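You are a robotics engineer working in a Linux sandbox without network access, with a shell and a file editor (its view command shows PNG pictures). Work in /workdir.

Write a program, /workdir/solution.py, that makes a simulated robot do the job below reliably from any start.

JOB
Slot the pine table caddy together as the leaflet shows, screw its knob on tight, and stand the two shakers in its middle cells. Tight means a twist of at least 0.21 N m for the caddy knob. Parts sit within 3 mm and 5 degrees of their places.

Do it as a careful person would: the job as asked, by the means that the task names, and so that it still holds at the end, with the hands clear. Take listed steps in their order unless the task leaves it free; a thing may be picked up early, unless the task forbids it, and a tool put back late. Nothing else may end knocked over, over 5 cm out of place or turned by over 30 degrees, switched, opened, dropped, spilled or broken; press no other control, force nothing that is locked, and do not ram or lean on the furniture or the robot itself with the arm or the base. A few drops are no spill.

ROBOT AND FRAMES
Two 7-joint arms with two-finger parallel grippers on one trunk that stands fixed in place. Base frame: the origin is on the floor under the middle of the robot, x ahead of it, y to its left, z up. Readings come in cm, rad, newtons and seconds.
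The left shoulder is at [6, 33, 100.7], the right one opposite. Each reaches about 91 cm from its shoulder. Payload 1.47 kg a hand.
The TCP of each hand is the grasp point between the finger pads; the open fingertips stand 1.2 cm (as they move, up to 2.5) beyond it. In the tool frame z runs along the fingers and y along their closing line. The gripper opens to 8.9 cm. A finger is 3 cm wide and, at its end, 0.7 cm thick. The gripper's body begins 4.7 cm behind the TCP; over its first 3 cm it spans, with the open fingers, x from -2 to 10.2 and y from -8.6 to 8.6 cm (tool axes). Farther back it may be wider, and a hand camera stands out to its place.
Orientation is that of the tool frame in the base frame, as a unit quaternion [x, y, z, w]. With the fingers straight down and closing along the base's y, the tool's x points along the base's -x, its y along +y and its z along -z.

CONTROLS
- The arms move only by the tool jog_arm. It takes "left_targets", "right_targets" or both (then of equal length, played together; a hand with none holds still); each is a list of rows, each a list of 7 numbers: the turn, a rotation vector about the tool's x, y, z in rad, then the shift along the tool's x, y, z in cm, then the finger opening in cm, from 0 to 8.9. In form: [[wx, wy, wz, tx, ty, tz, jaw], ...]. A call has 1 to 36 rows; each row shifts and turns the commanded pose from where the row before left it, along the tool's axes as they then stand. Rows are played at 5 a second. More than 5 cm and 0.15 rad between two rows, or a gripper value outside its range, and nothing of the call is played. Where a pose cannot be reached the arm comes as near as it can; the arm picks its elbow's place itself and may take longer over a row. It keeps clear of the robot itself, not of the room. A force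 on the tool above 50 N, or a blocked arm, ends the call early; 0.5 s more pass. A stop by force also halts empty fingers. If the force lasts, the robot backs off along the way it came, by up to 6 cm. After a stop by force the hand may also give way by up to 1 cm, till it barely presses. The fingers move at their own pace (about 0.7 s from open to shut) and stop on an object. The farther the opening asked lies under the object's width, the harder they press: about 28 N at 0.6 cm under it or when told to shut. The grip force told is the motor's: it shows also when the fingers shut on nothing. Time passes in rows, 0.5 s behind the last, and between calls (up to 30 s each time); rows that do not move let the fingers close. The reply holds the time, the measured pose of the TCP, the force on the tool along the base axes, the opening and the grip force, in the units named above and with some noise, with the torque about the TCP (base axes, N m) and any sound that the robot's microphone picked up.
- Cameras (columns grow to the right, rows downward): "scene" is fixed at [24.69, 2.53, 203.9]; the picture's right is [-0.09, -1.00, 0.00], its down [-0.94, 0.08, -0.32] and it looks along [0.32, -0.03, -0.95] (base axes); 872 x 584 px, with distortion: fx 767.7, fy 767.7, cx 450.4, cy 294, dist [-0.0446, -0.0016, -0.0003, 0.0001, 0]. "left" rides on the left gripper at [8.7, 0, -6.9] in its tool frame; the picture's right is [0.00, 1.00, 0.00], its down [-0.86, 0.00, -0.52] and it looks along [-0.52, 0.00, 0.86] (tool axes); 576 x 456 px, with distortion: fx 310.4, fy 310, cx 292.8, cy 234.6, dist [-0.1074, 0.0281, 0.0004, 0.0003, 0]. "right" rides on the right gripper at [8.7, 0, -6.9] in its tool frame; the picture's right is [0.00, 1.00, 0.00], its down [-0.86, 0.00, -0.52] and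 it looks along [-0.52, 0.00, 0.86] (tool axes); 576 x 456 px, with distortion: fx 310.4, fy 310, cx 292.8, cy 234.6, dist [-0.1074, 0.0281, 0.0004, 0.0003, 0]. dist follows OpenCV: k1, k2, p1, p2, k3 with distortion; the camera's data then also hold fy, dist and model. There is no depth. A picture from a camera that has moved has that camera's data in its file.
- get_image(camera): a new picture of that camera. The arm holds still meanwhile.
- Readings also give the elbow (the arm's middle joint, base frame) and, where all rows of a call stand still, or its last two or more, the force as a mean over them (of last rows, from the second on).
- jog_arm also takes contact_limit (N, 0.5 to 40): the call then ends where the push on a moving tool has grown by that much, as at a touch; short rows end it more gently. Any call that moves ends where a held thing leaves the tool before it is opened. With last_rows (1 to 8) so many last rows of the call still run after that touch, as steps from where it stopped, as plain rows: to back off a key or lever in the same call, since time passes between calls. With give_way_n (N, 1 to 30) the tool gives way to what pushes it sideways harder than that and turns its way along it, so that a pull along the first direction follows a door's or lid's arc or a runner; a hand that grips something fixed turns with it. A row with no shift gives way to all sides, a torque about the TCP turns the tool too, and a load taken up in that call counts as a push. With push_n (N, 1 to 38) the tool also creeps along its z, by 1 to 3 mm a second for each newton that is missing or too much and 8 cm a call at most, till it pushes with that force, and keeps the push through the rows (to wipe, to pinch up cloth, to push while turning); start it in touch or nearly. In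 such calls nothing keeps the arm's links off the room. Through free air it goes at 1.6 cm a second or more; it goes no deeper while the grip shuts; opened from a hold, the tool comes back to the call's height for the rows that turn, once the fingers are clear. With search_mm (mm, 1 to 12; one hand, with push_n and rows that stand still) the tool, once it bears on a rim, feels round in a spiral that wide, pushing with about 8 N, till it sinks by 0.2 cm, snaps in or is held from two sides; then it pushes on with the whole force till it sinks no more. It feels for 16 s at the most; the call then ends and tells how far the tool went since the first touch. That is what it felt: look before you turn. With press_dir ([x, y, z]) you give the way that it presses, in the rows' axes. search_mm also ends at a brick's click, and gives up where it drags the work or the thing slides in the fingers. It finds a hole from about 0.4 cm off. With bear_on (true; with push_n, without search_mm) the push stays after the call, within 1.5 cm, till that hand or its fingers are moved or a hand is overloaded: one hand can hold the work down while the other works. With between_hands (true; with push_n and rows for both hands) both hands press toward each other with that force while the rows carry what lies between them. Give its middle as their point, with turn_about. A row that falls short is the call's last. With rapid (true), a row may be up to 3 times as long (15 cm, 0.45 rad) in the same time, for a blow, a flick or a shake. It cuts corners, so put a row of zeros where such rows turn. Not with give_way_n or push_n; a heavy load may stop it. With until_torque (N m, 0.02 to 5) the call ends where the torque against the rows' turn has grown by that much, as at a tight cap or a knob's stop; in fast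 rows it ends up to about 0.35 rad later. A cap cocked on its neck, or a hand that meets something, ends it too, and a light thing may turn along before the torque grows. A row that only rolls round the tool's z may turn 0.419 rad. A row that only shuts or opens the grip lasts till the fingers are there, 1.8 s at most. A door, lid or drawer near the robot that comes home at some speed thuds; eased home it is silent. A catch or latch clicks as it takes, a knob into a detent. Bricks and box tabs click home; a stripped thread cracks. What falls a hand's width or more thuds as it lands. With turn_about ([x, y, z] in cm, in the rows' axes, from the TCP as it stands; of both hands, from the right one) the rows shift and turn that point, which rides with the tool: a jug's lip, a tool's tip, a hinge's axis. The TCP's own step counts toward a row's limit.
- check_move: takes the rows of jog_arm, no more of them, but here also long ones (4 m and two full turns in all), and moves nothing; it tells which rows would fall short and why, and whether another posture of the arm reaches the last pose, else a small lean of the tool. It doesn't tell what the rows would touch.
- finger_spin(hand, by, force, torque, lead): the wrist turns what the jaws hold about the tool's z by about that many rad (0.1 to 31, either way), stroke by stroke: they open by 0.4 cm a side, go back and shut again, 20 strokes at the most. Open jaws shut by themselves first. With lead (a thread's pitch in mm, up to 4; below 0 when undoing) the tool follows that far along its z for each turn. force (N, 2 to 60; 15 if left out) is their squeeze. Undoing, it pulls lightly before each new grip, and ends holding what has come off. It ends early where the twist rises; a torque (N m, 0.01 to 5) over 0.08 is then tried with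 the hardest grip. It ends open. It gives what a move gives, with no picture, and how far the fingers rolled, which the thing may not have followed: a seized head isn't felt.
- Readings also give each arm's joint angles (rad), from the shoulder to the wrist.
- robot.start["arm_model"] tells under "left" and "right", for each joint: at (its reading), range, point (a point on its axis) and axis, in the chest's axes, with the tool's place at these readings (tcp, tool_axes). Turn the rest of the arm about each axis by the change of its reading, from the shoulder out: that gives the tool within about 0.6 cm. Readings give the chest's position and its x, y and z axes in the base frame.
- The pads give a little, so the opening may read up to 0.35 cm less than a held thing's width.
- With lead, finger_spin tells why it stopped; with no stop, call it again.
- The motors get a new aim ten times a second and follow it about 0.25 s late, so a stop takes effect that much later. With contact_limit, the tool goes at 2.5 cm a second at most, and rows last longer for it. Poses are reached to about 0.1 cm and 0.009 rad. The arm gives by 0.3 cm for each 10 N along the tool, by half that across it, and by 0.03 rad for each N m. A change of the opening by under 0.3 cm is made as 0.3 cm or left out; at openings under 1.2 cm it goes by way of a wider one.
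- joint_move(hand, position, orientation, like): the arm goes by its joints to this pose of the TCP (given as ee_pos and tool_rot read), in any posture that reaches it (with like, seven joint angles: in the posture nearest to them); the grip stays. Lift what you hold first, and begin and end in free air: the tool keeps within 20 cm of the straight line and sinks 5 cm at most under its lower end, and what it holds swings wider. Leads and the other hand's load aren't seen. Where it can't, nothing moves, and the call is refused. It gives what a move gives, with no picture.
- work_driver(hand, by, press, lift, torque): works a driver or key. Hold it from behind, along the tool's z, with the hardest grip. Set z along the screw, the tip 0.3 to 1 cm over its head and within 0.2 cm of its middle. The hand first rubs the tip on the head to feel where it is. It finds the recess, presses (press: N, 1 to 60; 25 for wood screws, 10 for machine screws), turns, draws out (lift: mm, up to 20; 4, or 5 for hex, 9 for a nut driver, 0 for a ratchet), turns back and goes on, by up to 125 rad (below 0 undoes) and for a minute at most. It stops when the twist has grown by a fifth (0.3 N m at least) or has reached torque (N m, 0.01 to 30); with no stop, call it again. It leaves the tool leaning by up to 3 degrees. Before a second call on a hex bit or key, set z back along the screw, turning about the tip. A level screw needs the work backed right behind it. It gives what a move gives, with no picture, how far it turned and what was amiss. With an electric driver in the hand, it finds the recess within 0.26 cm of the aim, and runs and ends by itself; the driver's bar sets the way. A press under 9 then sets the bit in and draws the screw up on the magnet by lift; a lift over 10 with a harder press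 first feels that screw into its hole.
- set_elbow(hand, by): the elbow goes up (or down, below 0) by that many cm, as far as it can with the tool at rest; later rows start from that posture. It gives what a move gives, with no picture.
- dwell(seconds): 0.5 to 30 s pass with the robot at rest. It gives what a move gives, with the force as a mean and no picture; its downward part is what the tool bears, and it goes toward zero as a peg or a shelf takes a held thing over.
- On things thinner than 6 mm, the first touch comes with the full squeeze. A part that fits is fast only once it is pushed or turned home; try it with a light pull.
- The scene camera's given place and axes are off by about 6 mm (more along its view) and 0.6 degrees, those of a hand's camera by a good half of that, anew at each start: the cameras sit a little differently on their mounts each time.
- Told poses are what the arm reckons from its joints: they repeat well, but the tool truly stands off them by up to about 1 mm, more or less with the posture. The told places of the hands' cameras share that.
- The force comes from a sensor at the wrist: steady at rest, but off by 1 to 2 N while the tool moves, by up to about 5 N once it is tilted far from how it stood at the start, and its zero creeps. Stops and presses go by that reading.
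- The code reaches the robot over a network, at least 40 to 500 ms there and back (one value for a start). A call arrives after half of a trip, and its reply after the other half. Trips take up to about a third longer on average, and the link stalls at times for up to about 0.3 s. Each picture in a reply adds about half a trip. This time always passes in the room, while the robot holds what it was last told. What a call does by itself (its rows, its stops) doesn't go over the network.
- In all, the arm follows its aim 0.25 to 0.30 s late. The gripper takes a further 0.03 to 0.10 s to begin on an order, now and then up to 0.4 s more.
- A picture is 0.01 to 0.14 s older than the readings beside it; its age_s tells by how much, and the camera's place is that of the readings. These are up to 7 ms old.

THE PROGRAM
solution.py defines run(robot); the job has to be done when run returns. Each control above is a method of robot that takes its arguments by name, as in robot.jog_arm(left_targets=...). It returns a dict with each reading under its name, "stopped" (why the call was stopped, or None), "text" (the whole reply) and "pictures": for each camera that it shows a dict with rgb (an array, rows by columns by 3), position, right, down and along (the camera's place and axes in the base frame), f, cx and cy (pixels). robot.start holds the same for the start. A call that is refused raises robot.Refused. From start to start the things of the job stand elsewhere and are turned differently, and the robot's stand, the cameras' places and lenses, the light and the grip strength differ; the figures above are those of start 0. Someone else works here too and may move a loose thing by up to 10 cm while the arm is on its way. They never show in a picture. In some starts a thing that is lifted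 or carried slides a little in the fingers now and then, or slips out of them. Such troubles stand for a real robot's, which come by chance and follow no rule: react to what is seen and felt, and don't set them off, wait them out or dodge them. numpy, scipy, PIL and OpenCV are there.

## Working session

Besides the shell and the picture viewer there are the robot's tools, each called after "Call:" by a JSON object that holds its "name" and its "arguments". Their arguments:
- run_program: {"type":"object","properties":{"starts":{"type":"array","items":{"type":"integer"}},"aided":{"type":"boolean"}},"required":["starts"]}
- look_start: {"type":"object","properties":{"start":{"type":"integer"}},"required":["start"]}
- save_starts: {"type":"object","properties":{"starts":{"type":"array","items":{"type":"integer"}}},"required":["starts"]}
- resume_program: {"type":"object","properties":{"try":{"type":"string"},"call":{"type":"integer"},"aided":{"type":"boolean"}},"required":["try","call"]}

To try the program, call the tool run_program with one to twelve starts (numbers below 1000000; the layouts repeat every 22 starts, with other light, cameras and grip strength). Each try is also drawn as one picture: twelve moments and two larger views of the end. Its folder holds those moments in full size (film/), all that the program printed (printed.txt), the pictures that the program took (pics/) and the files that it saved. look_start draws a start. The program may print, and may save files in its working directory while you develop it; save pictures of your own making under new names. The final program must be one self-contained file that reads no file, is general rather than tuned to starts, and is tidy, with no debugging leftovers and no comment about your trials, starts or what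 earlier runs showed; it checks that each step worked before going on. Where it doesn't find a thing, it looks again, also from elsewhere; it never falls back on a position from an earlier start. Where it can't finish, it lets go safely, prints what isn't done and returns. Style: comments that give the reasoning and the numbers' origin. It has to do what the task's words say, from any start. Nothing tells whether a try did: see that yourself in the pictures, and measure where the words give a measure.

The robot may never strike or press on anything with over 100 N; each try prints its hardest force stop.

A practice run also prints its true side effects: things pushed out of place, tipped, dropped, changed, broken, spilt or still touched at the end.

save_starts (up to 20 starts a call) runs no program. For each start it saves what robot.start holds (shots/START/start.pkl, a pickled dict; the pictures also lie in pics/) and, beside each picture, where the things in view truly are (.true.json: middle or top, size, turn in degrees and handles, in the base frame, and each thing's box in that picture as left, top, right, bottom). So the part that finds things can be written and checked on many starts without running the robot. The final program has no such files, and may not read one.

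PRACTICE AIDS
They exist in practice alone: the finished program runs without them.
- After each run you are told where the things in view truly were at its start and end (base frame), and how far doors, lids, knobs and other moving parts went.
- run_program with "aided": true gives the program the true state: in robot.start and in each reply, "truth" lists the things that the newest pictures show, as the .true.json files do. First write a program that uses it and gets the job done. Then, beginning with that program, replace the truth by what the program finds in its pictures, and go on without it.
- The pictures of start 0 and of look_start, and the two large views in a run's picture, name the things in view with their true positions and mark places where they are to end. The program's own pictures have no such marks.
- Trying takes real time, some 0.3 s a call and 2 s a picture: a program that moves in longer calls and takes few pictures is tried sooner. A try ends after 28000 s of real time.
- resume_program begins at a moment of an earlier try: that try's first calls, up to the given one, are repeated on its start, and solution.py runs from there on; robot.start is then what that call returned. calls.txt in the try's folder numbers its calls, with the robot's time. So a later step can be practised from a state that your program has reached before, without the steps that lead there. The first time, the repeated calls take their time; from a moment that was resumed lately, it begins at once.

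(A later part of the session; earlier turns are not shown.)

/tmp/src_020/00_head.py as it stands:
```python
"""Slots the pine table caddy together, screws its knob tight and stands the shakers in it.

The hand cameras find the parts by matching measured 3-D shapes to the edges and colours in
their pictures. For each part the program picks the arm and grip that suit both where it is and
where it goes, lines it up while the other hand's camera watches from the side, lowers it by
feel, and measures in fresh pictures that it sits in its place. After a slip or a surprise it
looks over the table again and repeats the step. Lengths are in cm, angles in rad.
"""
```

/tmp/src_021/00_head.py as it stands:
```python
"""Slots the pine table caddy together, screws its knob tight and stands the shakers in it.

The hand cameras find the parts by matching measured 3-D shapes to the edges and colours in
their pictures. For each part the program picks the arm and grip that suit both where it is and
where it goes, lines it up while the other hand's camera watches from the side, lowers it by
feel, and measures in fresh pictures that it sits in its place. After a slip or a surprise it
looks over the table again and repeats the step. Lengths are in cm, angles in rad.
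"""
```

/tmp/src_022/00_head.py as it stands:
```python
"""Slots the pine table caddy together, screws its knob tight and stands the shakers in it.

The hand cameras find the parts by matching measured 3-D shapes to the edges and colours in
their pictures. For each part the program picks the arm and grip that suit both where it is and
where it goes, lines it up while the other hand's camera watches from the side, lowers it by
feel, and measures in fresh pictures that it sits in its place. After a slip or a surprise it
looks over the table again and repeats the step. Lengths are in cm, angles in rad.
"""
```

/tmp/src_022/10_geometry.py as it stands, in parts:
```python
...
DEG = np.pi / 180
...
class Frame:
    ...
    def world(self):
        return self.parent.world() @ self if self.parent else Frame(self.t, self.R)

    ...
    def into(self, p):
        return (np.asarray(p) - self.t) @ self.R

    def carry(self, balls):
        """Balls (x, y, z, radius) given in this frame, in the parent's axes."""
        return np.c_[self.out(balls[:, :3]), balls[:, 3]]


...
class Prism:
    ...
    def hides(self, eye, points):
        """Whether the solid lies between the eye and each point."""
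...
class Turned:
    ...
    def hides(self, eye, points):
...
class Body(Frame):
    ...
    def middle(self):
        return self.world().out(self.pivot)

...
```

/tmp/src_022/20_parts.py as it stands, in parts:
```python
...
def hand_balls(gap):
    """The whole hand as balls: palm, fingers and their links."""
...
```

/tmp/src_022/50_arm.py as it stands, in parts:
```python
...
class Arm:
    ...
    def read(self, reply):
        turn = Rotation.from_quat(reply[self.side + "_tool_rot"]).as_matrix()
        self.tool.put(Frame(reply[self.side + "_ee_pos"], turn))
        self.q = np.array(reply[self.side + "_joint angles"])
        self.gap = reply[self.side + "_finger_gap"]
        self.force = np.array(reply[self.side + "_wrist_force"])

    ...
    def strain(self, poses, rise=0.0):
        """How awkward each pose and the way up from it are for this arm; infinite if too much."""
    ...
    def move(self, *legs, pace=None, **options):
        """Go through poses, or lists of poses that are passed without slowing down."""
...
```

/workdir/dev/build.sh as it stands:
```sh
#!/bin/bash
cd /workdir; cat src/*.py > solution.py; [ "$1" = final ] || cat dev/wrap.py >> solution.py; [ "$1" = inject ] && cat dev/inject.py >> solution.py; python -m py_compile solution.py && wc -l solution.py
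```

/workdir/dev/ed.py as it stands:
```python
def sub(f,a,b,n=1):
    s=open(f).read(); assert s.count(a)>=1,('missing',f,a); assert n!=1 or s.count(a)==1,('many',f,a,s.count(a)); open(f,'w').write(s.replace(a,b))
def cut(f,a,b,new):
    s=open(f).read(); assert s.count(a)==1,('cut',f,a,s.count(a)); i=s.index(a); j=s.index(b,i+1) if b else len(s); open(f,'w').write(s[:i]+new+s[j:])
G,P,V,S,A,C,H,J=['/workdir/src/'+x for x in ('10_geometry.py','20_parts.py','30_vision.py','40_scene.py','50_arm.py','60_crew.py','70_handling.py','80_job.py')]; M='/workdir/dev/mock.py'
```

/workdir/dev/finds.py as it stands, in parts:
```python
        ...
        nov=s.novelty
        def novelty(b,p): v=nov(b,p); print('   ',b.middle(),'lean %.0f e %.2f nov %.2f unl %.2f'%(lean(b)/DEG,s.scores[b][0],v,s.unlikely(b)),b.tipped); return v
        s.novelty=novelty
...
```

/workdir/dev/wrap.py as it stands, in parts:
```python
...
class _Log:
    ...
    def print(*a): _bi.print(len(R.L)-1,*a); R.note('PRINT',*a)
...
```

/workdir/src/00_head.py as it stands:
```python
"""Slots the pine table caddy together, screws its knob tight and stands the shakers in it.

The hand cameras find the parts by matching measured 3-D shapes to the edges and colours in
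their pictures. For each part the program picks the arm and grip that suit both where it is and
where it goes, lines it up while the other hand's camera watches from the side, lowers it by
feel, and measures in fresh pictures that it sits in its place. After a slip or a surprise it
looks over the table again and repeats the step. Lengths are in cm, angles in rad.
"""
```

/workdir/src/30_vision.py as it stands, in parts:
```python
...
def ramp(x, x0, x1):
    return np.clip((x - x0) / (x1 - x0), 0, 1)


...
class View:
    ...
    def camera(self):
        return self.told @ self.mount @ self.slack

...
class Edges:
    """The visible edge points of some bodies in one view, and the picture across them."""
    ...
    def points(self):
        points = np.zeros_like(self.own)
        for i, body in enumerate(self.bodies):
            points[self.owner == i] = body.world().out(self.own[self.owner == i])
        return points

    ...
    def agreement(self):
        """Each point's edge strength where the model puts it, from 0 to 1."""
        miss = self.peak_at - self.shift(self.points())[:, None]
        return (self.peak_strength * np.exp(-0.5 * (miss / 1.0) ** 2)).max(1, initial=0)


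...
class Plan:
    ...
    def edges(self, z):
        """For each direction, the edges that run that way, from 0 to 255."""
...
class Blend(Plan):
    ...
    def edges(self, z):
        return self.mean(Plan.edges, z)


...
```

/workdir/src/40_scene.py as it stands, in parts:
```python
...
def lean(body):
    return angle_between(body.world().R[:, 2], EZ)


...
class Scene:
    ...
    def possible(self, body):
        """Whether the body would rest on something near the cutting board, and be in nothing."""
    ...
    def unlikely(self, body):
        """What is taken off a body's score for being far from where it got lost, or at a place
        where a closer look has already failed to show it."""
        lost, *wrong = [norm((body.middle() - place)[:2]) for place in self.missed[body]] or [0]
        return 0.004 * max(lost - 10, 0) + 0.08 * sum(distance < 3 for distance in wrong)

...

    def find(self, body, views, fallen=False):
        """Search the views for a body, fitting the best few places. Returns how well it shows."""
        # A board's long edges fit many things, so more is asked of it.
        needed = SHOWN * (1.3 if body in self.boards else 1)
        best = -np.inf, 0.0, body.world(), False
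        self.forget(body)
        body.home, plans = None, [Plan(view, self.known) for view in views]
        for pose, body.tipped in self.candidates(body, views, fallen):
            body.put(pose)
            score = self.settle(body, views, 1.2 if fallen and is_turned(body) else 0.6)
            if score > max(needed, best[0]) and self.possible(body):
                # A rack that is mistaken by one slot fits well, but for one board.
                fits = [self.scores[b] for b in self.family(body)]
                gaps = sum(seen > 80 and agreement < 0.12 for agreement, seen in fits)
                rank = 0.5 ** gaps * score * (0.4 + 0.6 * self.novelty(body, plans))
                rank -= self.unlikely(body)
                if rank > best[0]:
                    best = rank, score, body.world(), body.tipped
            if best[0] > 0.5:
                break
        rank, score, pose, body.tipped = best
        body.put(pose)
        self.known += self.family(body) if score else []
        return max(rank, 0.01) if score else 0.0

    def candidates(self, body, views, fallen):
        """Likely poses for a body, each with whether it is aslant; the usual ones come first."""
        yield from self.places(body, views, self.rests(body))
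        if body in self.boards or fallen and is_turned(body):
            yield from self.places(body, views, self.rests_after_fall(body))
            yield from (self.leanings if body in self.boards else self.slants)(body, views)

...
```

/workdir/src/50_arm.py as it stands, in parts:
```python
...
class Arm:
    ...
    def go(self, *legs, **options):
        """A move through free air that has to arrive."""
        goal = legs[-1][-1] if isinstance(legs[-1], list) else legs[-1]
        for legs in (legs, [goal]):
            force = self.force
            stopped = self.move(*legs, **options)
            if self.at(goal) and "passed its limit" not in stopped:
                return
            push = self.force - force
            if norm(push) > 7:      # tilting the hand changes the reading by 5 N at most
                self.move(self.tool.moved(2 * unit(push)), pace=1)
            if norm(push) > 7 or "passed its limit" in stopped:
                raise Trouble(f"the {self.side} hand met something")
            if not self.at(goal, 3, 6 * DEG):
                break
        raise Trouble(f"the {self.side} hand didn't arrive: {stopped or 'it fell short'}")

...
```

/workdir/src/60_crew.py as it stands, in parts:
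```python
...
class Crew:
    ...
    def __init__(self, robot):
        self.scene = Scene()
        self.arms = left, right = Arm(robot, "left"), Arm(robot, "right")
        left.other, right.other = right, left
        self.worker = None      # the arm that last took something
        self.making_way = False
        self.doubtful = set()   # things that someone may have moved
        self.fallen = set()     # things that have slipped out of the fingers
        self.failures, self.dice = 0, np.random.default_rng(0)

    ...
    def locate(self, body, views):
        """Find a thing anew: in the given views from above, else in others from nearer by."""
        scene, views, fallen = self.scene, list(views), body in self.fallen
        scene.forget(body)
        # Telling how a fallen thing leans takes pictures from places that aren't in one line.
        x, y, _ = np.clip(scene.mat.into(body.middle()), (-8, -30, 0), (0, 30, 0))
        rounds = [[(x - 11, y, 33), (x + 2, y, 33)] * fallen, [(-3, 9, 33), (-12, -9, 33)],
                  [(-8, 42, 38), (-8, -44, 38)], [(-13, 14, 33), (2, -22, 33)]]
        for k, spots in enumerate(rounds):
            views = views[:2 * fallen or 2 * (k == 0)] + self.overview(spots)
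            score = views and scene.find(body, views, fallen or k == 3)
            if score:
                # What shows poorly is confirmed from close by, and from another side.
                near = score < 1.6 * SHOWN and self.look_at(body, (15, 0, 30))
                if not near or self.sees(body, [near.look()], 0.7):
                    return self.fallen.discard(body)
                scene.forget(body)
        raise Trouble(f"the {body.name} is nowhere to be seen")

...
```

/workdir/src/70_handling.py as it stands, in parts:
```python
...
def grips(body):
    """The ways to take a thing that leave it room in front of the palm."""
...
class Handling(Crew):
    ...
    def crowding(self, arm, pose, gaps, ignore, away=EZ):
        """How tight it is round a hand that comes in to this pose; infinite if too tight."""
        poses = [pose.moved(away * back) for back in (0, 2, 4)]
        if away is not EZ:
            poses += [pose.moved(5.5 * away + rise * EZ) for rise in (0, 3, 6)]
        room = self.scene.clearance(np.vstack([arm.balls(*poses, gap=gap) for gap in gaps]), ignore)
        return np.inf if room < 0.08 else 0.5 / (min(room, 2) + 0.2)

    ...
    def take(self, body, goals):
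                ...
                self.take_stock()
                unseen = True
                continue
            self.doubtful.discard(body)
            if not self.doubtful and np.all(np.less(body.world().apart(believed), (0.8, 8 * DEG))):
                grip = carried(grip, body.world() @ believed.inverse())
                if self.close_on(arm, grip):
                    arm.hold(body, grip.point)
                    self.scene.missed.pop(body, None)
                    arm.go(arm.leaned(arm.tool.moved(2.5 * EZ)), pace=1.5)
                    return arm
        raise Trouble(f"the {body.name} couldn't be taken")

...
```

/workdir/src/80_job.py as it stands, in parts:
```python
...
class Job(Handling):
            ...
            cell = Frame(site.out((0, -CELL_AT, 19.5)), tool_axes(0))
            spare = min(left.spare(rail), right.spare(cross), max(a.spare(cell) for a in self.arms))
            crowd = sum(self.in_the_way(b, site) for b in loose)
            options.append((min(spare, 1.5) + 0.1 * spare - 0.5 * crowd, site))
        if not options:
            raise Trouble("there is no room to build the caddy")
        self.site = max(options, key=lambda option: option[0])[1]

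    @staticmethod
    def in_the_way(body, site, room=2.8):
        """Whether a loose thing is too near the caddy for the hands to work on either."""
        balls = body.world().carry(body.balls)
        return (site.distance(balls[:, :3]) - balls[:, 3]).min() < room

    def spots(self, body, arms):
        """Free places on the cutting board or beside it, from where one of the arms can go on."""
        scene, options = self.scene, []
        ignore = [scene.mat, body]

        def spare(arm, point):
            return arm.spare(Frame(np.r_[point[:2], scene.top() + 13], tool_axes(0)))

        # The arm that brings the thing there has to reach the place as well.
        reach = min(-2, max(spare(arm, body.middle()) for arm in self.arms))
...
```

```bash
cd /workdir; cat > /tmp/h1.py <<'E'
_pa=job.put_aside
def _put_aside(body,arms):
    s=job.scene; print('put_aside',body.name,'at floor-frame',s.floor.into(body.middle()),'axis',s.floor.R.T@body.world().R[:,2],'tipped',body.tipped,'held',[bool(a.held) for a in job.arms])
    for b in M.bodies if hasattr(M,'bodies') else []: pass
    ch=grips(body); hands=np.array([g.pose.carry(hand_balls(round(g.width,1))) for g in ch])
    room=(s.room(hands[...,:3].reshape(-1,3),[body])-hands[...,3].ravel()).reshape(len(hands),-1).min(1)
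    print('  grips',len(ch),'free',(room>0).sum(),'best room %.2f'%room.max())
    ok=[g for g,r in zip(ch,room) if r>0]
    for arm in job.arms:
        if ok:
            st=arm.strain([g.pose for g in ok],3); cr=np.array([job.crowding(arm,g.pose,(g.width,g.opening),[body],g.away) for g in ok[:400]])
            print('  ',arm.side,'reach',np.isfinite(st).sum(),'uncrowded',np.isfinite(cr).sum())
    return _pa(body,arms)
job.put_aside=_put_aside
E
(timeout 560 python dev/drops.py 15 cases=12:0 loud=1 hook=/tmp/h1.py 2>&1 | cut -c1-200 | head -50) > /tmp/o1.txt & (timeout 560 python dev/drops.py 15 cases=9:1 v=1 2>&1 | cut -c1-200 | head -70) > /tmp/o2.txt; wait; cat /tmp/o1.txt; echo; cat /tmp/o2.txt
```

```text
   SLIP pepper shaker
   fell to mat [-11.81  -7.26   8.84] axes up [-0.49 -0.77  0.42]
stand shaker 2 in its cell: the shaker slipped out of the fingers
put_aside shaker at floor-frame [-5.11  4.46  8.7 ] axis [0.92 0.   0.38] tipped False held [False, False]
  grips 5694 free 2491 best room 1.51
   left reach 1151 uncrowded 252
   right reach 2477 uncrowded 252
stand shaker 2 in its cell: there is no way to put the shaker aside
put_aside shaker at floor-frame [25.09 -3.36  2.65] axis [ 0.02 -0.99 -0.1 ] tipped False held [False, False]
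  grips 5760 free 1182 best room 0.42
   left reach 625 uncrowded 50
   right reach 185 uncrowded 50
stand shaker 2 in its cell: there is no way to put the shaker aside
put_aside shaker at floor-frame [24.91 -2.57  2.48] axis [ 0.05 -1.   -0.06] tipped False held [False, False]
  grips 5760 free 489 best room 0.58
   left reach 248 uncrowded 0
   right reach 41 uncrowded 0
stand shaker 2 in its cell: there is no way to put the shaker aside
put_aside shaker at floor-frame [24.92 -2.57  2.45] axis [ 0.05 -1.   -0.06] tipped False held [False, False]
  grips 5760 free 438 best room 0.57
   left reach 215 uncrowded 0
   right reach 33 uncrowded 0
stand shaker 2 in its cell: there is no way to put the shaker aside
put_aside shaker at floor-frame [24.92 -2.57  2.45] axis [ 0.05 -1.   -0.06] tipped False held [False, False]
  grips 5760 free 440 best room 0.58
   left reach 219 uncrowded 0
   right reach 35 uncrowded 0
stand shaker 2 in its cell: there is no way to put the shaker aside
put_aside shaker at floor-frame [24.92 -2.6   2.44] axis [ 0.05 -1.   -0.07] tipped False held [False, False]
  grips 5760 free 419 best room 0.58
   left reach 212 uncrowded 0
   right reach 34 uncrowded 0
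stand shaker 2 in its cell: there is no way to put the shaker aside
15 s12 r0 FAIL ho0 t144 cpu168 

   travel 207 left [69.31 37.28 81.15] z [-0.17  0.   -0.98] None
   travel 214 left [61.97 -4.21 92.97] z [-0.23 -0.94 -0.25] knob
   SLIP knob
   fell to mat [-3.06  5.19  7.82] axes up [-0.81 -0.53 -0.26]
put the knob on the post: the knob slipped out of the fingers
   travel 218 left [ 55.85  15.64 107.25] z [ 0.52  0.   -0.86] None
   travel 220 right [ 56.57 -25.35 107.25] z [ 0.52  0.   -0.86] None
   travel 222 left [48.87  5.2  97.25] z [ 0.52  0.   -0.86] None
   travel 224 left [61.87  5.43 97.25] z [ 0.52  0.   -0.86] None
   travel 226 left [ 50.01  48.98 100.69] z [ 0.24  0.09 -0.97] None
   travel 227 right [65.68  1.75 89.37] z [-0.06  0.54 -0.84] None
   travel 229 right [67.2  -0.53 89.45] z [-0.16  0.47 -0.87] None
   travel 235 right [ 50.01 -49.02 100.69] z [ 0.24 -0.09 -0.97] None
   travel 236 left [66.79 -1.03 89.74] z [ 0.  0. -1.] None
   travel 242 left [62.07 -4.13 92.93] z [-0.24 -0.97 -0.05] knob
   travel 244 right [46.75 -4.44 95.26] z [ 0.74 -0.05 -0.67] None
   joint_move right
   !! call 249 HIT left hand in middle rail -0.26
   touch left hand in middle rail -0.58
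   touch left hand in middle rail -0.61
   !! call 254 HIT left hand in middle rail -0.51
   touch left hand in middle rail -0.54
   touch left hand in middle rail -0.58
   !! call 258 HIT left hand in middle rail -0.11
   !! call 261 HIT left hand in middle rail -0.53
   touch left hand in middle rail -0.56
   touch left hand in middle rail -0.59
   !! call 266 HIT left hand in middle rail -0.13
   !! call 269 HIT left hand in middle rail -0.53
   touch left hand in middle rail -0.56
   touch left hand in middle rail -0.59
   !! call 274 HIT left hand in middle rail -0.12
put the knob on the post: the knob stops 1.3 cm above its place
   travel 277 left [67.38 -0.52 90.9 ] z [ 0.02 -0.01 -1.  ] knob
   travel 278 right [ 55.85  15.64 107.25] z [ 0.52  0.   -0.86] None
   travel 278 right [ 56.08   2.64 107.25] z [ 0.52  0.   -0.86] None
   travel 278 right [ 56.31 -10.35 107.25] z [ 0.52  0.   -0.86] None
   travel 280 right [ 56.57 -25.35 107.25] z [ 0.52  0.   -0.86] None
   travel 282 left [72.21 11.86 80.9 ] z [ 0.33  0.   -0.94] knob
   touch knob in cutting board -0.04
   travel 290 right [ 50.01 -49.02 100.69] z [ 0.24 -0.09 -0.97] None
   joint_move right
   travel 292 left [73.24 12.26 82.39] z [-0.   -0.24 -0.97] None
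   travel 298 left [60.14 -4.5  93.57] z [ 0.88 -0.47 -0.08] knob
   joint_move left
   joint_move left
   travel 303 right [ 60.84 -18.87  97.13] z [ 0.04  0.64 -0.77] None
   touch seated
   seated knob lateral 0.01 high -0.00 lean 0.1
15 s9 r1 ok ho0 t172 cpu50 
```

```bash
cd /workdir; cat > /tmp/e.py <<'E'
exec(open('/workdir/dev/ed.py').read())
sub(S,'''    def find(self, body, views, fallen=False):''','''    @staticmethod
    def see_through(body, scans):
        """How well those edges of known things show that the body ought to hide, from 0 to 1."""
        shown = np.concatenate([
            edges.agreement()[body.hides(edges.view.camera().t, edges.points())] for edges in scans])
        return shown.sum() / (len(shown) + 20)

    def find(self, body, views, fallen=False):''')
sub(S,'''        for pose, body.tipped in self.candidates(body, views, fallen):
''','''        scans = [Edges(view, self.known, [], 3) for view in views]
        for pose, body.tipped in self.candidates(body, views, fallen):
''')
sub(C,'''                    return self.fallen.discard(body)
''','''                    return
''')
sub(H,'''                    self.scene.missed.pop(body, None)
''','''                    self.scene.missed.pop(body, None)
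                    self.fallen.discard(body)
''')
sub(C,"# things that have slipped out of the fingers","# things that have slipped and not been taken up again")
sub('/workdir/dev/finds.py',"unl %.2f'%(lean(b)/DEG,s.scores[b][0],v,s.unlikely(b)),b.tipped)","unl %.2f thru %.2f'%(lean(b)/DEG,s.scores[b][0],v,s.unlikely(b),s.see_through(b,[Edges(w,s.known,[],3) for w in views])),b.tipped)")
E
python /tmp/e.py
(timeout 280 python dev/finds.py v 021_start90:464 018_start47:378 018_start47:247 018_start50:253 018_start44:66 018_start45:96 018_start52:141 2>&1 | cut -c1-150 | tail -50) > /tmp/o1.txt & (timeout 280 python dev/finds.py v 018_start51:255 018_start51:387 018_start57:305 018_start57:543 018_start62:206 018_start62:357 018_start48:160 018_start51:161 018_start57:86 2>&1 | cut -c1-150 | tail -50) > /tmp/o2.txt; wait; cat /tmp/o1.txt /tmp/o2.txt
```

```text
    [64.99 31.11 77.14] lean 94 e 0.34 nov 0.14 unl 0.07 thru 0.77 False
    [65.29 32.91 78.41] lean 95 e 0.37 nov 0.77 unl 0.08 thru 0.79 False
    [58.82  3.18 83.19] lean 44 e 0.40 nov 0.75 unl 0.00 thru 0.19 True
    [58.79  3.31 83.39] lean 56 e 0.66 nov 0.67 unl 0.00 thru 0.18 True
021_start90:464 shaker lost [58.  4. 91.] rank 0.53 at [58.79  3.31 83.39] lean 56 true None cpu 41
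    [64.73 23.01 77.03] lean 92 e 0.44 nov 0.48 unl 0.00 thru 0.44 False
    [64.22 22.63 77.29] lean 93 e 0.40 nov 0.18 unl 0.00 thru 0.39 False
    [70.86 16.77 77.96] lean 112 e 0.66 nov 0.98 unl 0.00 thru 0.05 True
018_start47:378 shaker lost [62. 16. 93.] rank 0.64 at [70.86 16.77 77.96] lean 112 true ([70.9, 16.7, 77.8], 111) cpu 20
    [ 58.7  -11.    78.45] lean 0 e 0.70 nov 0.99 unl 0.00 thru 0.09 False
018_start47:247 knob lost [59. -8. 90.] rank 0.67 at [ 58.7  -11.    78.45] lean 0 true ([58.7, -11.0, 78.3], 0) cpu 3
    [57.1   9.05 79.5 ] lean 37 e 0.39 nov 0.58 unl 0.10 thru 0.37 True
018_start50:253 knob lost [60. 43. 91.] rank 0.18 at [57.1   9.05 79.5 ] lean 37 true ([48.4, 89.4, 1.4], 86) cpu 37
    [69.04 28.19 77.75] lean 13 e 0.46 nov 0.93 unl 0.00 thru 0.00 True
    [70.1  27.47 77.42] lean 72 e 0.50 nov 0.55 unl 0.00 thru 0.26 True
    [70.05 27.06 76.55] lean 58 e 0.55 nov 0.75 unl 0.00 thru 0.16 True
    [70.06 27.06 76.61] lean 57 e 0.55 nov 0.75 unl 0.00 thru 0.16 True
018_start44:66 side rail lost [70. 26. 86.] rank 0.47 at [70.06 27.06 76.61] lean 57 true ([70.2, 27.0, 77.0], 56) cpu 21
    [73.96 -4.15 80.31] lean 20 e 0.72 nov 0.93 unl 0.00 thru 0.09 True
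018_start45:96 cross board lost [69.  1. 90.] rank 0.68 at [73.96 -4.15 80.31] lean 20 true ([73.9, -4.1, 80.4], 20) cpu 18
    [ 73.86 -19.95  77.29] lean 90 e 0.86 nov 0.71 unl 0.00 thru 0.06 True
018_start52:141 cross board lost [ 74. -21.  90.] rank 0.70 at [ 73.86 -19.95  77.29] lean 90 true ([73.9, -20.0, 77.2], 90) cpu 9
    [68.53 -7.2  76.08] lean 85 e 0.68 nov 0.94 unl 0.00 thru 0.05 False
018_start51:255 knob lost [63. -2. 91.] rank 0.64 at [68.53 -7.2  76.08] lean 85 true ([68.4, -7.2, 76.1], 86) cpu 3
    [ 56.76 -14.51  79.5 ] lean 0 e 0.52 nov 0.97 unl 0.00 thru 0.07 False
    [ 73.79 -15.59  78.35] lean 91 e 0.51 nov 0.14 unl 0.03 thru 0.73 True
    [ 74.42 -10.66  77.02] lean 83 e 0.54 nov 0.09 unl 0.03 thru 0.72 True
018_start51:387 shaker lost [ 57. -14.  82.] rank 0.50 at [ 56.76 -14.51  79.5 ] lean 0 true ([56.7, -14.5, 79.5], 0) cpu 44
    [68.82  2.37 81.11] lean 91 e 0.82 nov 0.86 unl 0.00 thru 0.03 True
018_start57:305 cross board lost [67.  4. 86.] rank 0.75 at [68.82  2.37 81.11] lean 91 true ([68.8, 2.4, 81.1], 90) cpu 9
    [76.39 52.48 75.39] lean 92 e 0.79 nov 1.00 unl 0.00 thru 0.00 False
018_start57:543 shaker lost [71. 47. 90.] rank 0.78 at [76.39 52.48 75.39] lean 92 true ([76.3, 52.5, 75.4], 92) cpu 4
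    [ 57.71 -25.08  76.35] lean 87 e 0.80 nov 0.89 unl 0.00 thru 0.00 False
018_start62:206 knob lost [ 62. -27.  98.] rank 0.72 at [ 57.71 -25.08  76.35] lean 87 true ([57.8, -25.1, 76.1], 86) cpu 3
    [58.59 15.44 81.69] lean 150 e 0.34 nov 0.66 unl 0.00 thru 0.20 True
    [58.63 15.81 80.24] lean 164 e 0.38 nov 0.88 unl 0.00 thru 0.09 True
018_start62:357 knob lost [63.  8. 89.] rank 0.34 at [58.63 15.81 80.24] lean 164 true ([59.0, 16.5, 79.7], 180) cpu 43
    [62.57  0.98 82.23] lean 25 e 0.75 nov 0.93 unl 0.00 thru 0.07 True
018_start48:160 cross board lost [61.  4. 86.] rank 0.71 at [62.57  0.98 82.23] lean 25 true ([62.5, 0.9, 82.1], 25) cpu 18
    [63.79 -1.92 77.64] lean 1 e 0.73 nov 0.85 unl 0.00 thru 0.21 True
018_start51:161 cross board lost [63.  0. 89.] rank 0.65 at [63.79 -1.92 77.64] lean 1 true ([63.7, -1.9, 77.7], 0) cpu 2
018_start57:86 side rail lost [68.  8. 86.] rank 0.00 at [67.96  7.92 85.55] lean 0 true ([68.1, 8.3, 78.9], 0) cpu 23
```

```bash
cd /workdir; cat > /tmp/e.py <<'E'
exec(open('/workdir/dev/ed.py').read())
cut(S,'''    @staticmethod
    def see_through''','''    def find(self, body''','''    @staticmethod
    def opacity(body, scans):
        """Whether the body hides the known edges behind it, from 0 to 1. Under a real thing they
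        agree by chance, up to 0.25; a rack's ribs that only look like a shaker go on showing."""
        shown = np.concatenate([
            scan.agreement()[body.hides(scan.view.camera().t, scan.points())] for scan in scans])
        return ramp(shown.sum() / (len(shown) + 20), 0.6, 0.25)

''')
sub(S,'''            if score > max(needed, best[0]) and self.possible(body):
''','''            score *= self.opacity(body, scans)
            if score > max(needed, best[0]) and self.possible(body):
''')
sub('/workdir/dev/finds.py',"s.see_through(","s.opacity(")
sub(A,'''        for legs in (legs, [goal]):
            force = self.force
            stopped = self.move(*legs, **options)''','''        for way in (legs, [goal]):
            force = self.force
            stopped = self.move(*way, **options)''')
E
python /tmp/e.py; awk 'length>100' src/*.py
(timeout 400 python dev/drops.py 15 cases=12:0 2>&1 | cut -c1-250 | head) > /tmp/o1.txt & (timeout 400 sh -c 'python dev/mock.py 13 move=caddy_floor; python dev/mock.py 14 slip=caddy_floor move=salt_shaker' 2>&1 | grep -v -E ' OK t|^   (seated|set down|travel|touch|joint_move)' | cut -c1-200 | head -30) > /tmp/o2.txt; wait; cat /tmp/o1.txt /tmp/o2.txt
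```

```text
   MOVED caddy floor [-4.33  3.29  0.  ]
lay the caddy floor ready: the caddy floor has been moved
13 END torque 0.31 t 657 jm 9 in caddy 10 [array([0.01, 3.54, 1.4 ]), array([ 0.01, -3.54,  1.4 ])]
   MOVED salt shaker [6.87 0.96 0.  ]
   !! call 92 HIT cross board in salt shaker -0.68
14 END torque 0.31 t 593 jm 8 in caddy 10 [array([0.01, 3.59, 1.4 ]), array([-0.  , -3.55,  1.4 ])]
```

```bash
cd /workdir; dev/build.sh final; python dev/lint.py solution.py; cp -r src /tmp/src_025; (nohup timeout 1500 python dev/drops.py 15 cases=12:0 loud=1 hook=/tmp/h1.py > /tmp/o1.txt 2>&1 &)
```

```text
3047 solution.py
unused edges _eye
unused vantage _eye
once __matmul__
```

Call:
{"name": "run_program", "arguments": {"starts": [102,103,104,105,106,107,108,109,110,111,112,113]}}

```text
start 102: the program ran to its end; ended at 703 s after 358 calls; force stops 0; side effects: none; picture: runs/025_start102/film.png
truly, at the start (base frame, cm): caddy floor middle [65.8, 9.3, 79.7], turned -87.0 degrees; side rail middle [69.0, 35.0, 78.0], turned 0.0 degrees; side rail middle [69.0, 29.0, 78.0], turned 0.0 degrees; cross board middle [74.5, -8.4, 78.2], turned 0.0 degrees; cross board middle [74.5, -13.6, 78.2], turned 0.0 degrees; cross board middle [74.5, -18.8, 78.2], turned 0.0 degrees; cross board middle [74.5, -24.0, 78.2], turned 0.0 degrees; middle rail middle [69.0, 41.0, 78.8], turned 0.0 degrees; salt shaker middle [59.0, -11.0, 79.5], turned -90.0 degrees; pepper shaker middle [59.0, -26.2, 79.5], turned 46.0 degrees; caddy knob middle [51.3, -18.5, 75.6], turned -140.0 degrees; short board rack middle [74.5, -16.2, 75.7], turned -90.0 degrees
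truly, at the end (base frame, cm): caddy floor middle [61.8, 8.6, 79.7], turned -91.0 degrees; side rail middle [55.0, 8.7, 77.9], turned -91.0 degrees; side rail middle [68.6, 8.4, 77.9], turned -91.0 degrees; cross board middle [62.1, 18.8, 79.1], turned -1.0 degrees; cross board middle [61.9, 12.0, 79.1], turned -1.0 degrees; cross board middle [61.8, 5.2, 79.1], turned -1.0 degrees; cross board middle [61.6, -1.7, 79.1], turned -1.0 degrees; middle rail middle [61.8, 8.6, 79.7], turned -92.0 degrees; salt shaker middle [65.5, 8.5, 80.9], turned -31.0 degrees; pepper shaker middle [58.3, 8.8, 80.9], turned 19.0 degrees; caddy knob middle [61.8, 8.6, 86.9], turned -137.0 degrees; long board rack middle [69.0, 35.0, 75.7], turned -90.0 degrees
stand shaker 2 in its cell: the shaker doesn't sit in its place
The caddy is done.

start 103: the program ran to its end; ended at 971 s after 434 calls; force stops 0; side effects: none; picture: runs/025_start103/film.png
truly, at the start (base frame, cm): caddy floor middle [74.2, -3.1, 79.7], turned -89.0 degrees; side rail middle [68.6, 22.8, 78.0], turned 1.0 degrees; side rail middle [68.7, 16.8, 78.0], turned 1.0 degrees; cross board middle [75.0, -20.4, 78.2], turned 1.0 degrees; cross board middle [75.1, -25.6, 78.2], turned 1.0 degrees; cross board middle [75.2, -30.8, 78.2], turned 1.0 degrees; cross board middle [75.3, -36.0, 78.2], turned 1.0 degrees; middle rail middle [68.5, 28.8, 78.8], turned 1.0 degrees; salt shaker middle [58.5, -18.0, 79.5], turned -137.0 degrees; pepper shaker middle [61.4, -41.5, 78.3], turned 4.0 degrees; caddy knob middle [55.4, -4.3, 76.1], turned 61.0 degrees
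truly, at the end (base frame, cm): caddy floor middle [61.9, -5.2, 79.7], turned -88.0 degrees; side rail middle [55.2, -5.4, 77.9], turned -88.0 degrees; side rail middle [68.8, -5.0, 77.9], turned -88.0 degrees; cross board middle [61.7, 5.0, 79.1], turned 1.0 degrees; cross board middle [61.9, -1.8, 79.1], turned 2.0 degrees; cross board middle [62.1, -8.6, 79.1], turned 2.0 degrees; cross board middle [62.3, -15.4, 79.1], turned 2.0 degrees; middle rail middle [62.0, -5.2, 79.7], turned -88.0 degrees; salt shaker middle [65.4, -5.1, 80.9], turned -135.0 degrees; pepper shaker middle [58.4, -5.3, 80.9], turned -15.0 degrees; caddy knob middle [61.9, -5.2, 86.9], turned 49.0 degrees; long board rack middle [68.6, 22.8, 75.7], turned -89.0 degrees; short board rack middle [75.2, -28.2, 75.7], turned -89.0 degrees
find the parts: the pictures of the long rack don't agree with each other
find the parts: the pictures of the long rack don't agree with each other
stand shaker 2 in its cell: the shaker doesn't sit in its place
The caddy is done.

start 104: the program ran to its end; ended at 822 s after 402 calls; force stops 0; side effects: none; picture: runs/025_start104/film.png
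truly, at the start (base frame, cm): caddy floor middle [73.4, 8.0, 79.7], turned 86.0 degrees; side rail middle [70.5, 32.9, 78.0], turned -1.0 degrees; side rail middle [70.4, 26.9, 78.0], turned -1.0 degrees; cross board middle [75.3, -10.6, 78.2], turned -1.0 degrees; cross board middle [75.3, -15.8, 78.2], turned -1.0 degrees; cross board middle [75.2, -21.0, 78.2], turned -1.0 degrees; cross board middle [75.1, -26.2, 78.2], turned -1.0 degrees; middle rail middle [70.6, 38.9, 78.8], turned -1.0 degrees; salt shaker middle [61.5, -11.2, 79.5], turned -173.0 degrees; pepper shaker middle [53.5, -24.7, 79.5], turned -129.0 degrees; caddy knob middle [56.2, 11.0, 76.1], turned -134.0 degrees
truly, at the end (base frame, cm): caddy floor middle [62.9, 8.1, 79.7], turned 89.0 degrees; side rail middle [56.1, 8.1, 77.9], turned -91.0 degrees; side rail middle [69.7, 8.0, 77.9], turned -91.0 degrees; cross board middle [63.0, 18.3, 79.1], turned -1.0 degrees; cross board middle [63.0, 11.5, 79.1], turned -1.0 degrees; cross board middle [62.9, 4.7, 79.1], turned -1.0 degrees; cross board middle [62.8, -2.2, 79.1], turned -1.0 degrees; middle rail middle [62.9, 8.1, 79.7], turned -91.0 degrees; salt shaker middle [66.3, 8.0, 80.9], turned -115.0 degrees; pepper shaker middle [59.4, 8.1, 80.9], turned -169.0 degrees; caddy knob middle [62.9, 8.1, 86.9], turned 57.0 degrees; long board rack middle [70.5, 32.9, 75.7], turned -91.0 degrees
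find the parts: the pictures of the caddy floor don't agree with each other
The caddy is done.

start 105: the program ran to its end; ended at 795 s after 409 calls; force stops 0; side effects: none; picture: runs/025_start105/film.png
truly, at the start (base frame, cm): caddy floor middle [74.8, 14.3, 79.7], turned -7.0 degrees; side rail middle [71.1, 35.2, 78.0], turned -2.0 degrees; side rail middle [70.9, 29.2, 78.0], turned -2.0 degrees; cross board middle [75.0, -8.4, 78.2], turned -2.0 degrees; cross board middle [74.8, -13.6, 78.2], turned -2.0 degrees; cross board middle [74.6, -18.8, 78.2], turned -2.0 degrees; cross board middle [74.4, -24.0, 78.2], turned -2.0 degrees; middle rail middle [71.3, 41.2, 78.8], turned -2.0 degrees; salt shaker middle [60.8, 0.3, 79.5], turned 65.0 degrees; pepper shaker middle [77.0, -33.1, 78.3], turned 103.0 degrees; caddy knob middle [58.3, 19.7, 76.1], turned 57.0 degrees
truly, at the end (base frame, cm): caddy floor middle [62.9, 7.8, 79.7], turned -93.0 degrees; side rail middle [56.0, 8.2, 77.9], turned -93.0 degrees; side rail middle [69.6, 7.5, 77.9], turned -93.0 degrees; cross board middle [63.3, 18.0, 79.1], turned -3.0 degrees; cross board middle [63.0, 11.2, 79.1], turned -3.0 degrees; cross board middle [62.7, 4.4, 79.1], turned -3.0 degrees; cross board middle [62.3, -2.3, 79.1], turned -3.0 degrees; middle rail middle [62.8, 7.8, 79.7], turned -93.0 degrees; salt shaker middle [66.4, 7.7, 80.9], turned 75.0 degrees; pepper shaker middle [59.3, 8.0, 80.9], turned 91.0 degrees; caddy knob middle [62.9, 7.8, 86.9], turned -99.0 degrees; long board rack middle [71.1, 35.1, 75.7], turned -92.0 degrees
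lay the caddy floor ready: the knob slipped out of the fingers
stand shaker 2 in its cell: the shaker slipped out of the fingers
The caddy is done.

start 106: the program ran to its end; ended at 669 s after 348 calls; force stops 0; side effects: none; picture: runs/025_start106/film.png
truly, at the start (base frame, cm): caddy floor middle [65.3, 3.2, 79.7], turned -1.0 degrees; side rail middle [71.1, 34.1, 78.0], turned -2.0 degrees; side rail middle [70.9, 28.1, 78.0], turned -2.0 degrees; cross board middle [75.0, -9.5, 78.2], turned -2.0 degrees; cross board middle [74.8, -14.7, 78.2], turned -2.0 degrees; cross board middle [74.6, -19.9, 78.2], turned -2.0 degrees; cross board middle [74.4, -25.1, 78.2], turned -2.0 degrees; middle rail middle [71.3, 40.1, 78.8], turned -2.0 degrees; salt shaker middle [59.4, -11.5, 79.5], turned -92.0 degrees; pepper shaker middle [54.1, -20.5, 79.5], turned -145.0 degrees; caddy knob middle [61.9, -26.9, 76.1], turned 9.0 degrees; green cutting board middle [70.1, 8.1, 74.1], turned -92.0 degrees
truly, at the end (base frame, cm): caddy floor middle [62.8, 8.5, 79.7], turned 88.0 degrees; side rail middle [56.0, 8.8, 77.9], turned -92.0 degrees; side rail middle [69.6, 8.3, 77.9], turned -92.0 degrees; cross board middle [63.1, 18.7, 79.1], turned -2.0 degrees; cross board middle [62.9, 11.9, 79.1], turned -2.0 degrees; cross board middle [62.7, 5.1, 79.1], turned -2.0 degrees; cross board middle [62.5, -1.7, 79.1], turned -2.0 degrees; middle rail middle [62.8, 8.5, 79.7], turned -92.0 degrees; salt shaker middle [66.4, 8.4, 80.9], turned -34.0 degrees; pepper shaker middle [59.2, 8.6, 80.9], turned 173.0 degrees; caddy knob middle [62.8, 8.5, 86.9], turned -78.0 degrees; long board rack middle [71.1, 34.1, 75.7], turned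 -92.0 degrees
The caddy is done.

start 107: the program ran to its end; ended at 680 s after 248 calls; force stops 0; side effects: none; picture: runs/025_start107/film.png
truly, at the start (base frame, cm): caddy floor middle [74.0, 9.0, 79.7], turned -90.0 degrees; side rail middle [69.0, 35.0, 78.0], turned 0.0 degrees; side rail middle [69.0, 29.0, 78.0], turned 0.0 degrees; cross board middle [74.5, -8.4, 78.2], turned 0.0 degrees; cross board middle [74.5, -13.6, 78.2], turned 0.0 degrees; cross board middle [74.5, -18.8, 78.2], turned 0.0 degrees; cross board middle [74.5, -24.0, 78.2], turned 0.0 degrees; middle rail middle [69.0, 41.0, 78.8], turned 0.0 degrees; salt shaker middle [59.9, -6.2, 79.5], turned 47.0 degrees; pepper shaker middle [53.4, -22.6, 79.5], turned -137.0 degrees; caddy knob middle [57.8, 23.2, 76.1], turned -96.0 degrees; short board rack middle [74.5, -16.2, 75.7], turned -90.0 degrees
truly, at the end (base frame, cm): caddy floor middle [61.7, 10.8, 79.7], turned -90.0 degrees; side rail middle [69.0, 35.0, 78.0], turned 0.0 degrees; side rail middle [69.7, 29.0, 78.0], turned 0.0 degrees; cross board middle [74.5, -8.4, 78.2], turned 1.0 degrees; cross board middle [74.5, -13.6, 78.2], turned 0.0 degrees; cross board middle [74.5, -18.8, 78.2], turned 0.0 degrees; cross board middle [74.5, -24.0, 78.2], turned 0.0 degrees; middle rail middle [69.0, 41.0, 78.8], turned 0.0 degrees; salt shaker middle [59.9, -6.2, 79.5], turned 47.0 degrees; pepper shaker middle [53.4, -22.6, 79.5], turned -137.0 degrees; caddy knob middle [64.1, 49.4, 74.9], turned -180.0 degrees; long board rack middle [69.0, 35.0, 75.7], turned -90.0 degrees
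find the parts: the pictures of the long rack don't agree with each other
find the parts: the pictures of the long rack don't agree with each other
slot in side rail 1: the caddy isn't where it was
slot in side rail 1: the long rack is nowhere to be seen
slot in side rail 1: the long rack is nowhere to be seen
slot in side rail 1: the long rack is nowhere to be seen
slot in side rail 1: the long rack is nowhere to be seen
slot in side rail 1: the long rack is nowhere to be seen
slot in side rail 1: the long rack is nowhere to be seen
Not done: slot in side rail 1; slot in side rail 2; slot in cross board 1; slot in cross board 2; slot in cross board 3; slot in cross board 4; slot in the middle rail; put the knob on the post; screw the knob tight; stand shaker 1 in its cell; stand shaker 2 in its cell; see that shaker 1 has stayed in place

start 108: the program ran to its end; ended at 630 s after 334 calls; force stops 0; side effects: none; picture: runs/025_start108/film.png
truly, at the start (base frame, cm): caddy floor middle [65.5, 9.0, 79.7], turned -12.0 degrees; side rail middle [69.2, 34.8, 78.0], turned 0.0 degrees; side rail middle [69.2, 28.8, 78.0], turned 0.0 degrees; cross board middle [74.5, -8.6, 78.2], turned 0.0 degrees; cross board middle [74.4, -13.8, 78.2], turned 0.0 degrees; cross board middle [74.4, -19.0, 78.2], turned 0.0 degrees; cross board middle [74.4, -24.2, 78.2], turned 0.0 degrees; middle rail middle [69.2, 40.8, 78.8], turned 0.0 degrees; salt shaker middle [61.4, -11.3, 79.5], turned -94.0 degrees; pepper shaker middle [53.3, -25.7, 79.5], turned -125.0 degrees; caddy knob middle [56.7, 25.0, 76.1], turned 0.0 degrees; short board rack middle [74.4, -16.4, 75.7], turned -90.0 degrees
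truly, at the end (base frame, cm): caddy floor middle [61.8, 8.3, 79.7], turned -91.0 degrees; side rail middle [54.9, 8.5, 77.9], turned -91.0 degrees; side rail middle [68.5, 8.2, 77.9], turned -91.0 degrees; cross board middle [62.0, 18.6, 79.1], turned -1.0 degrees; cross board middle [61.8, 11.8, 79.1], turned -1.0 degrees; cross board middle [61.6, 5.0, 79.1], turned -1.0 degrees; cross board middle [61.5, -1.9, 79.1], turned -1.0 degrees; middle rail middle [61.7, 8.4, 79.7], turned -91.0 degrees; salt shaker middle [65.3, 8.4, 80.9], turned -35.0 degrees; pepper shaker middle [58.3, 8.3, 80.9], turned -167.0 degrees; caddy knob middle [61.8, 8.3, 86.9], turned -96.0 degrees; long board rack middle [69.2, 34.8, 75.7], turned -90.0 degrees
The caddy is done.

start 109: the program ran to its end; ended at 747 s after 350 calls; force stops 0; side effects: none; picture: runs/025_start109/film.png
truly, at the start (base frame, cm): caddy floor middle [74.4, 9.9, 79.7], turned 6.0 degrees; side rail middle [68.3, 35.5, 78.0], turned 0.0 degrees; side rail middle [68.3, 29.5, 78.0], turned 0.0 degrees; cross board middle [73.6, -7.9, 78.2], turned 0.0 degrees; cross board middle [73.6, -13.1, 78.2], turned 0.0 degrees; cross board middle [73.6, -18.3, 78.2], turned 0.0 degrees; cross board middle [73.6, -23.5, 78.2], turned 0.0 degrees; middle rail middle [68.3, 41.5, 78.8], turned 0.0 degrees; salt shaker middle [59.3, -3.9, 79.5], turned 171.0 degrees; pepper shaker middle [57.1, -25.8, 79.5], turned 12.0 degrees; caddy knob middle [53.0, -20.0, 76.1], turned 174.0 degrees
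truly, at the end (base frame, cm): caddy floor middle [60.9, 8.1, 79.7], turned 89.0 degrees; side rail middle [54.1, 8.1, 77.9], turned -90.0 degrees; side rail middle [67.7, 8.0, 77.9], turned -91.0 degrees; cross board middle [61.0, 18.2, 79.1], turned -1.0 degrees; cross board middle [60.9, 11.4, 79.1], turned -1.0 degrees; cross board middle [60.9, 4.6, 79.1], turned -1.0 degrees; cross board middle [60.8, -2.2, 79.1], turned 0.0 degrees; middle rail middle [60.9, 8.0, 79.7], turned -91.0 degrees; salt shaker middle [64.5, 7.9, 80.9], turned -130.0 degrees; pepper shaker middle [57.4, 8.1, 80.9], turned 31.0 degrees; caddy knob middle [60.9, 8.1, 86.9], turned -103.0 degrees; long board rack middle [68.3, 35.5, 75.7], turned -90.0 degrees
The caddy is done.

start 110: the program ran to its end; ended at 683 s after 355 calls; force stops 0; side effects: none; picture: runs/025_start110/film.png
truly, at the start (base frame, cm): caddy floor middle [73.5, 6.7, 79.7], turned -21.0 degrees; side rail middle [70.1, 30.4, 78.0], turned -1.0 degrees; side rail middle [70.0, 24.4, 78.0], turned -1.0 degrees; cross board middle [75.0, -13.1, 78.2], turned -1.0 degrees; cross board middle [74.9, -18.3, 78.2], turned -1.0 degrees; cross board middle [74.8, -23.5, 78.2], turned -1.0 degrees; cross board middle [74.7, -28.7, 78.2], turned -1.0 degrees; middle rail middle [70.2, 36.4, 78.8], turned -1.0 degrees; salt shaker middle [58.6, -11.6, 79.5], turned 143.0 degrees; pepper shaker middle [70.2, -37.5, 78.3], turned 163.0 degrees; caddy knob middle [52.9, 15.2, 75.5], turned 176.0 degrees
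truly, at the end (base frame, cm): caddy floor middle [62.6, 8.5, 79.7], turned -92.0 degrees; side rail middle [55.8, 8.7, 77.9], turned -92.0 degrees; side rail middle [69.4, 8.2, 77.9], turned -92.0 degrees; cross board middle [63.1, 18.7, 79.1], turned -2.0 degrees; cross board middle [62.8, 11.9, 79.1], turned -2.0 degrees; cross board middle [62.5, 5.1, 79.1], turned -2.0 degrees; cross board middle [62.2, -1.7, 79.1], turned -2.0 degrees; middle rail middle [62.6, 8.5, 79.7], turned -92.0 degrees; salt shaker middle [66.2, 8.4, 80.9], turned -159.0 degrees; pepper shaker middle [59.1, 8.6, 80.9], turned 150.0 degrees; caddy knob middle [62.6, 8.5, 86.9], turned -109.0 degrees; long board rack middle [70.1, 30.3, 75.7], turned -91.0 degrees
The caddy is done.

start 111: the program ran to its end; ended at 736 s after 356 calls; force stops 0; side effects: none; picture: runs/025_start111/film.png
truly, at the start (base frame, cm): caddy floor middle [71.9, 3.8, 79.7], turned 85.0 degrees; side rail middle [69.5, 27.6, 78.0], turned 0.0 degrees; side rail middle [69.6, 21.6, 78.0], turned 0.0 degrees; cross board middle [75.4, -15.7, 78.2], turned 0.0 degrees; cross board middle [75.4, -20.9, 78.2], turned 0.0 degrees; cross board middle [75.5, -26.1, 78.2], turned 0.0 degrees; cross board middle [75.5, -31.3, 78.2], turned 0.0 degrees; middle rail middle [69.5, 33.6, 78.8], turned 0.0 degrees; salt shaker middle [63.3, -14.8, 79.5], turned 9.0 degrees; pepper shaker middle [68.2, -43.0, 75.4], turned -152.0 degrees; caddy knob middle [50.6, -10.6, 74.9], turned -158.0 degrees; long board rack middle [69.5, 27.6, 75.7], turned -90.0 degrees; green cutting board middle [69.7, 1.6, 74.1], turned -90.0 degrees
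truly, at the end (base frame, cm): caddy floor middle [63.5, 6.1, 79.7], turned 91.0 degrees; side rail middle [56.7, 6.0, 77.9], turned -89.0 degrees; side rail middle [70.3, 6.3, 77.9], turned -89.0 degrees; cross board middle [63.3, 16.3, 79.1], turned 1.0 degrees; cross board middle [63.4, 9.5, 79.1], turned 1.0 degrees; cross board middle [63.5, 2.7, 79.1], turned 1.0 degrees; cross board middle [63.6, -4.1, 79.1], turned 1.0 degrees; middle rail middle [63.5, 6.1, 79.7], turned -89.0 degrees; salt shaker middle [66.9, 6.1, 80.9], turned 70.0 degrees; pepper shaker middle [60.0, 6.2, 80.9], turned 21.0 degrees; caddy knob middle [63.5, 6.1, 86.9], turned -87.0 degrees; long board rack middle [69.5, 27.6, 75.7], turned -90.0 degrees; short board rack middle [75.5, -23.6, 75.7], turned -90.0 degrees
The caddy is done.

start 112: the program ran to its end; ended at 716 s after 374 calls; force stops 0; side effects: none; picture: runs/025_start112/film.png
truly, at the start (base frame, cm): caddy floor middle [64.4, 13.8, 79.7], turned 172.0 degrees; side rail middle [69.8, 33.7, 78.0], turned -1.0 degrees; side rail middle [69.7, 27.7, 78.0], turned -1.0 degrees; cross board middle [74.8, -9.8, 78.2], turned -1.0 degrees; cross board middle [74.8, -15.0, 78.2], turned -1.0 degrees; cross board middle [74.7, -20.2, 78.2], turned -1.0 degrees; cross board middle [74.6, -25.4, 78.2], turned -1.0 degrees; middle rail middle [69.9, 39.7, 78.8], turned -1.0 degrees; salt shaker middle [61.0, -0.8, 79.5], turned -84.0 degrees; pepper shaker middle [61.0, -14.0, 79.5], turned -178.0 degrees; caddy knob middle [52.6, -4.3, 75.5], turned 147.0 degrees; short board rack middle [74.7, -17.6, 75.7], turned -91.0 degrees
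truly, at the end (base frame, cm): caddy floor middle [62.1, 8.2, 79.7], turned 89.0 degrees; side rail middle [55.2, 8.3, 77.9], turned -91.0 degrees; side rail middle [68.8, 8.1, 77.9], turned -91.0 degrees; cross board middle [62.2, 18.3, 79.1], turned -1.0 degrees; cross board middle [62.1, 11.6, 79.1], turned -1.0 degrees; cross board middle [62.0, 4.7, 79.1], turned -1.0 degrees; cross board middle [61.9, -2.0, 79.1], turned -1.0 degrees; middle rail middle [62.0, 8.1, 79.7], turned -91.0 degrees; salt shaker middle [65.5, 8.2, 80.9], turned -45.0 degrees; pepper shaker middle [58.6, 8.3, 80.9], turned 141.0 degrees; caddy knob middle [62.1, 8.2, 86.9], turned -96.0 degrees; long board rack middle [69.8, 33.7, 75.7], turned -91.0 degrees
The caddy is done.

start 113: the program ran to its end; ended at 855 s after 405 calls; force stops 0; side effects: none; picture: runs/025_start113/film.png
truly, at the start (base frame, cm): caddy floor middle [74.1, -0.4, 79.7], turned -90.0 degrees; side rail middle [69.1, 25.6, 78.0], turned 0.0 degrees; side rail middle [69.1, 19.6, 78.0], turned 0.0 degrees; cross board middle [74.6, -17.8, 78.2], turned 0.0 degrees; cross board middle [74.6, -23.0, 78.2], turned 0.0 degrees; cross board middle [74.6, -28.2, 78.2], turned 0.0 degrees; cross board middle [74.6, -33.4, 78.2], turned 0.0 degrees; middle rail middle [69.1, 31.6, 78.8], turned 0.0 degrees; salt shaker middle [60.1, -12.6, 79.5], turned 130.0 degrees; pepper shaker middle [56.0, -35.5, 79.5], turned 107.0 degrees; caddy knob middle [57.7, -27.0, 76.1], turned -4.0 degrees
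truly, at the end (base frame, cm): caddy floor middle [61.8, 4.2, 79.7], turned -91.0 degrees; side rail middle [68.6, 4.2, 77.9], turned -90.0 degrees; side rail middle [55.0, 4.3, 77.9], turned -90.0 degrees; cross board middle [61.9, 14.4, 79.1], turned 0.0 degrees; cross board middle [61.8, 7.6, 79.1], turned 0.0 degrees; cross board middle [61.7, 0.8, 79.1], turned 0.0 degrees; cross board middle [61.7, -6.0, 79.1], turned 0.0 degrees; middle rail middle [61.8, 4.3, 79.7], turned -90.0 degrees; salt shaker middle [65.3, 4.3, 80.9], turned 170.0 degrees; pepper shaker middle [58.2, 4.2, 80.9], turned 77.0 degrees; caddy knob middle [61.8, 4.2, 86.9], turned -107.0 degrees; long board rack middle [69.1, 25.6, 75.7], turned -90.0 degrees; short board rack middle [74.6, -25.7, 75.7], turned -90.0 degrees
slot in side rail 1: the caddy isn't where it was
The caddy is done.
```

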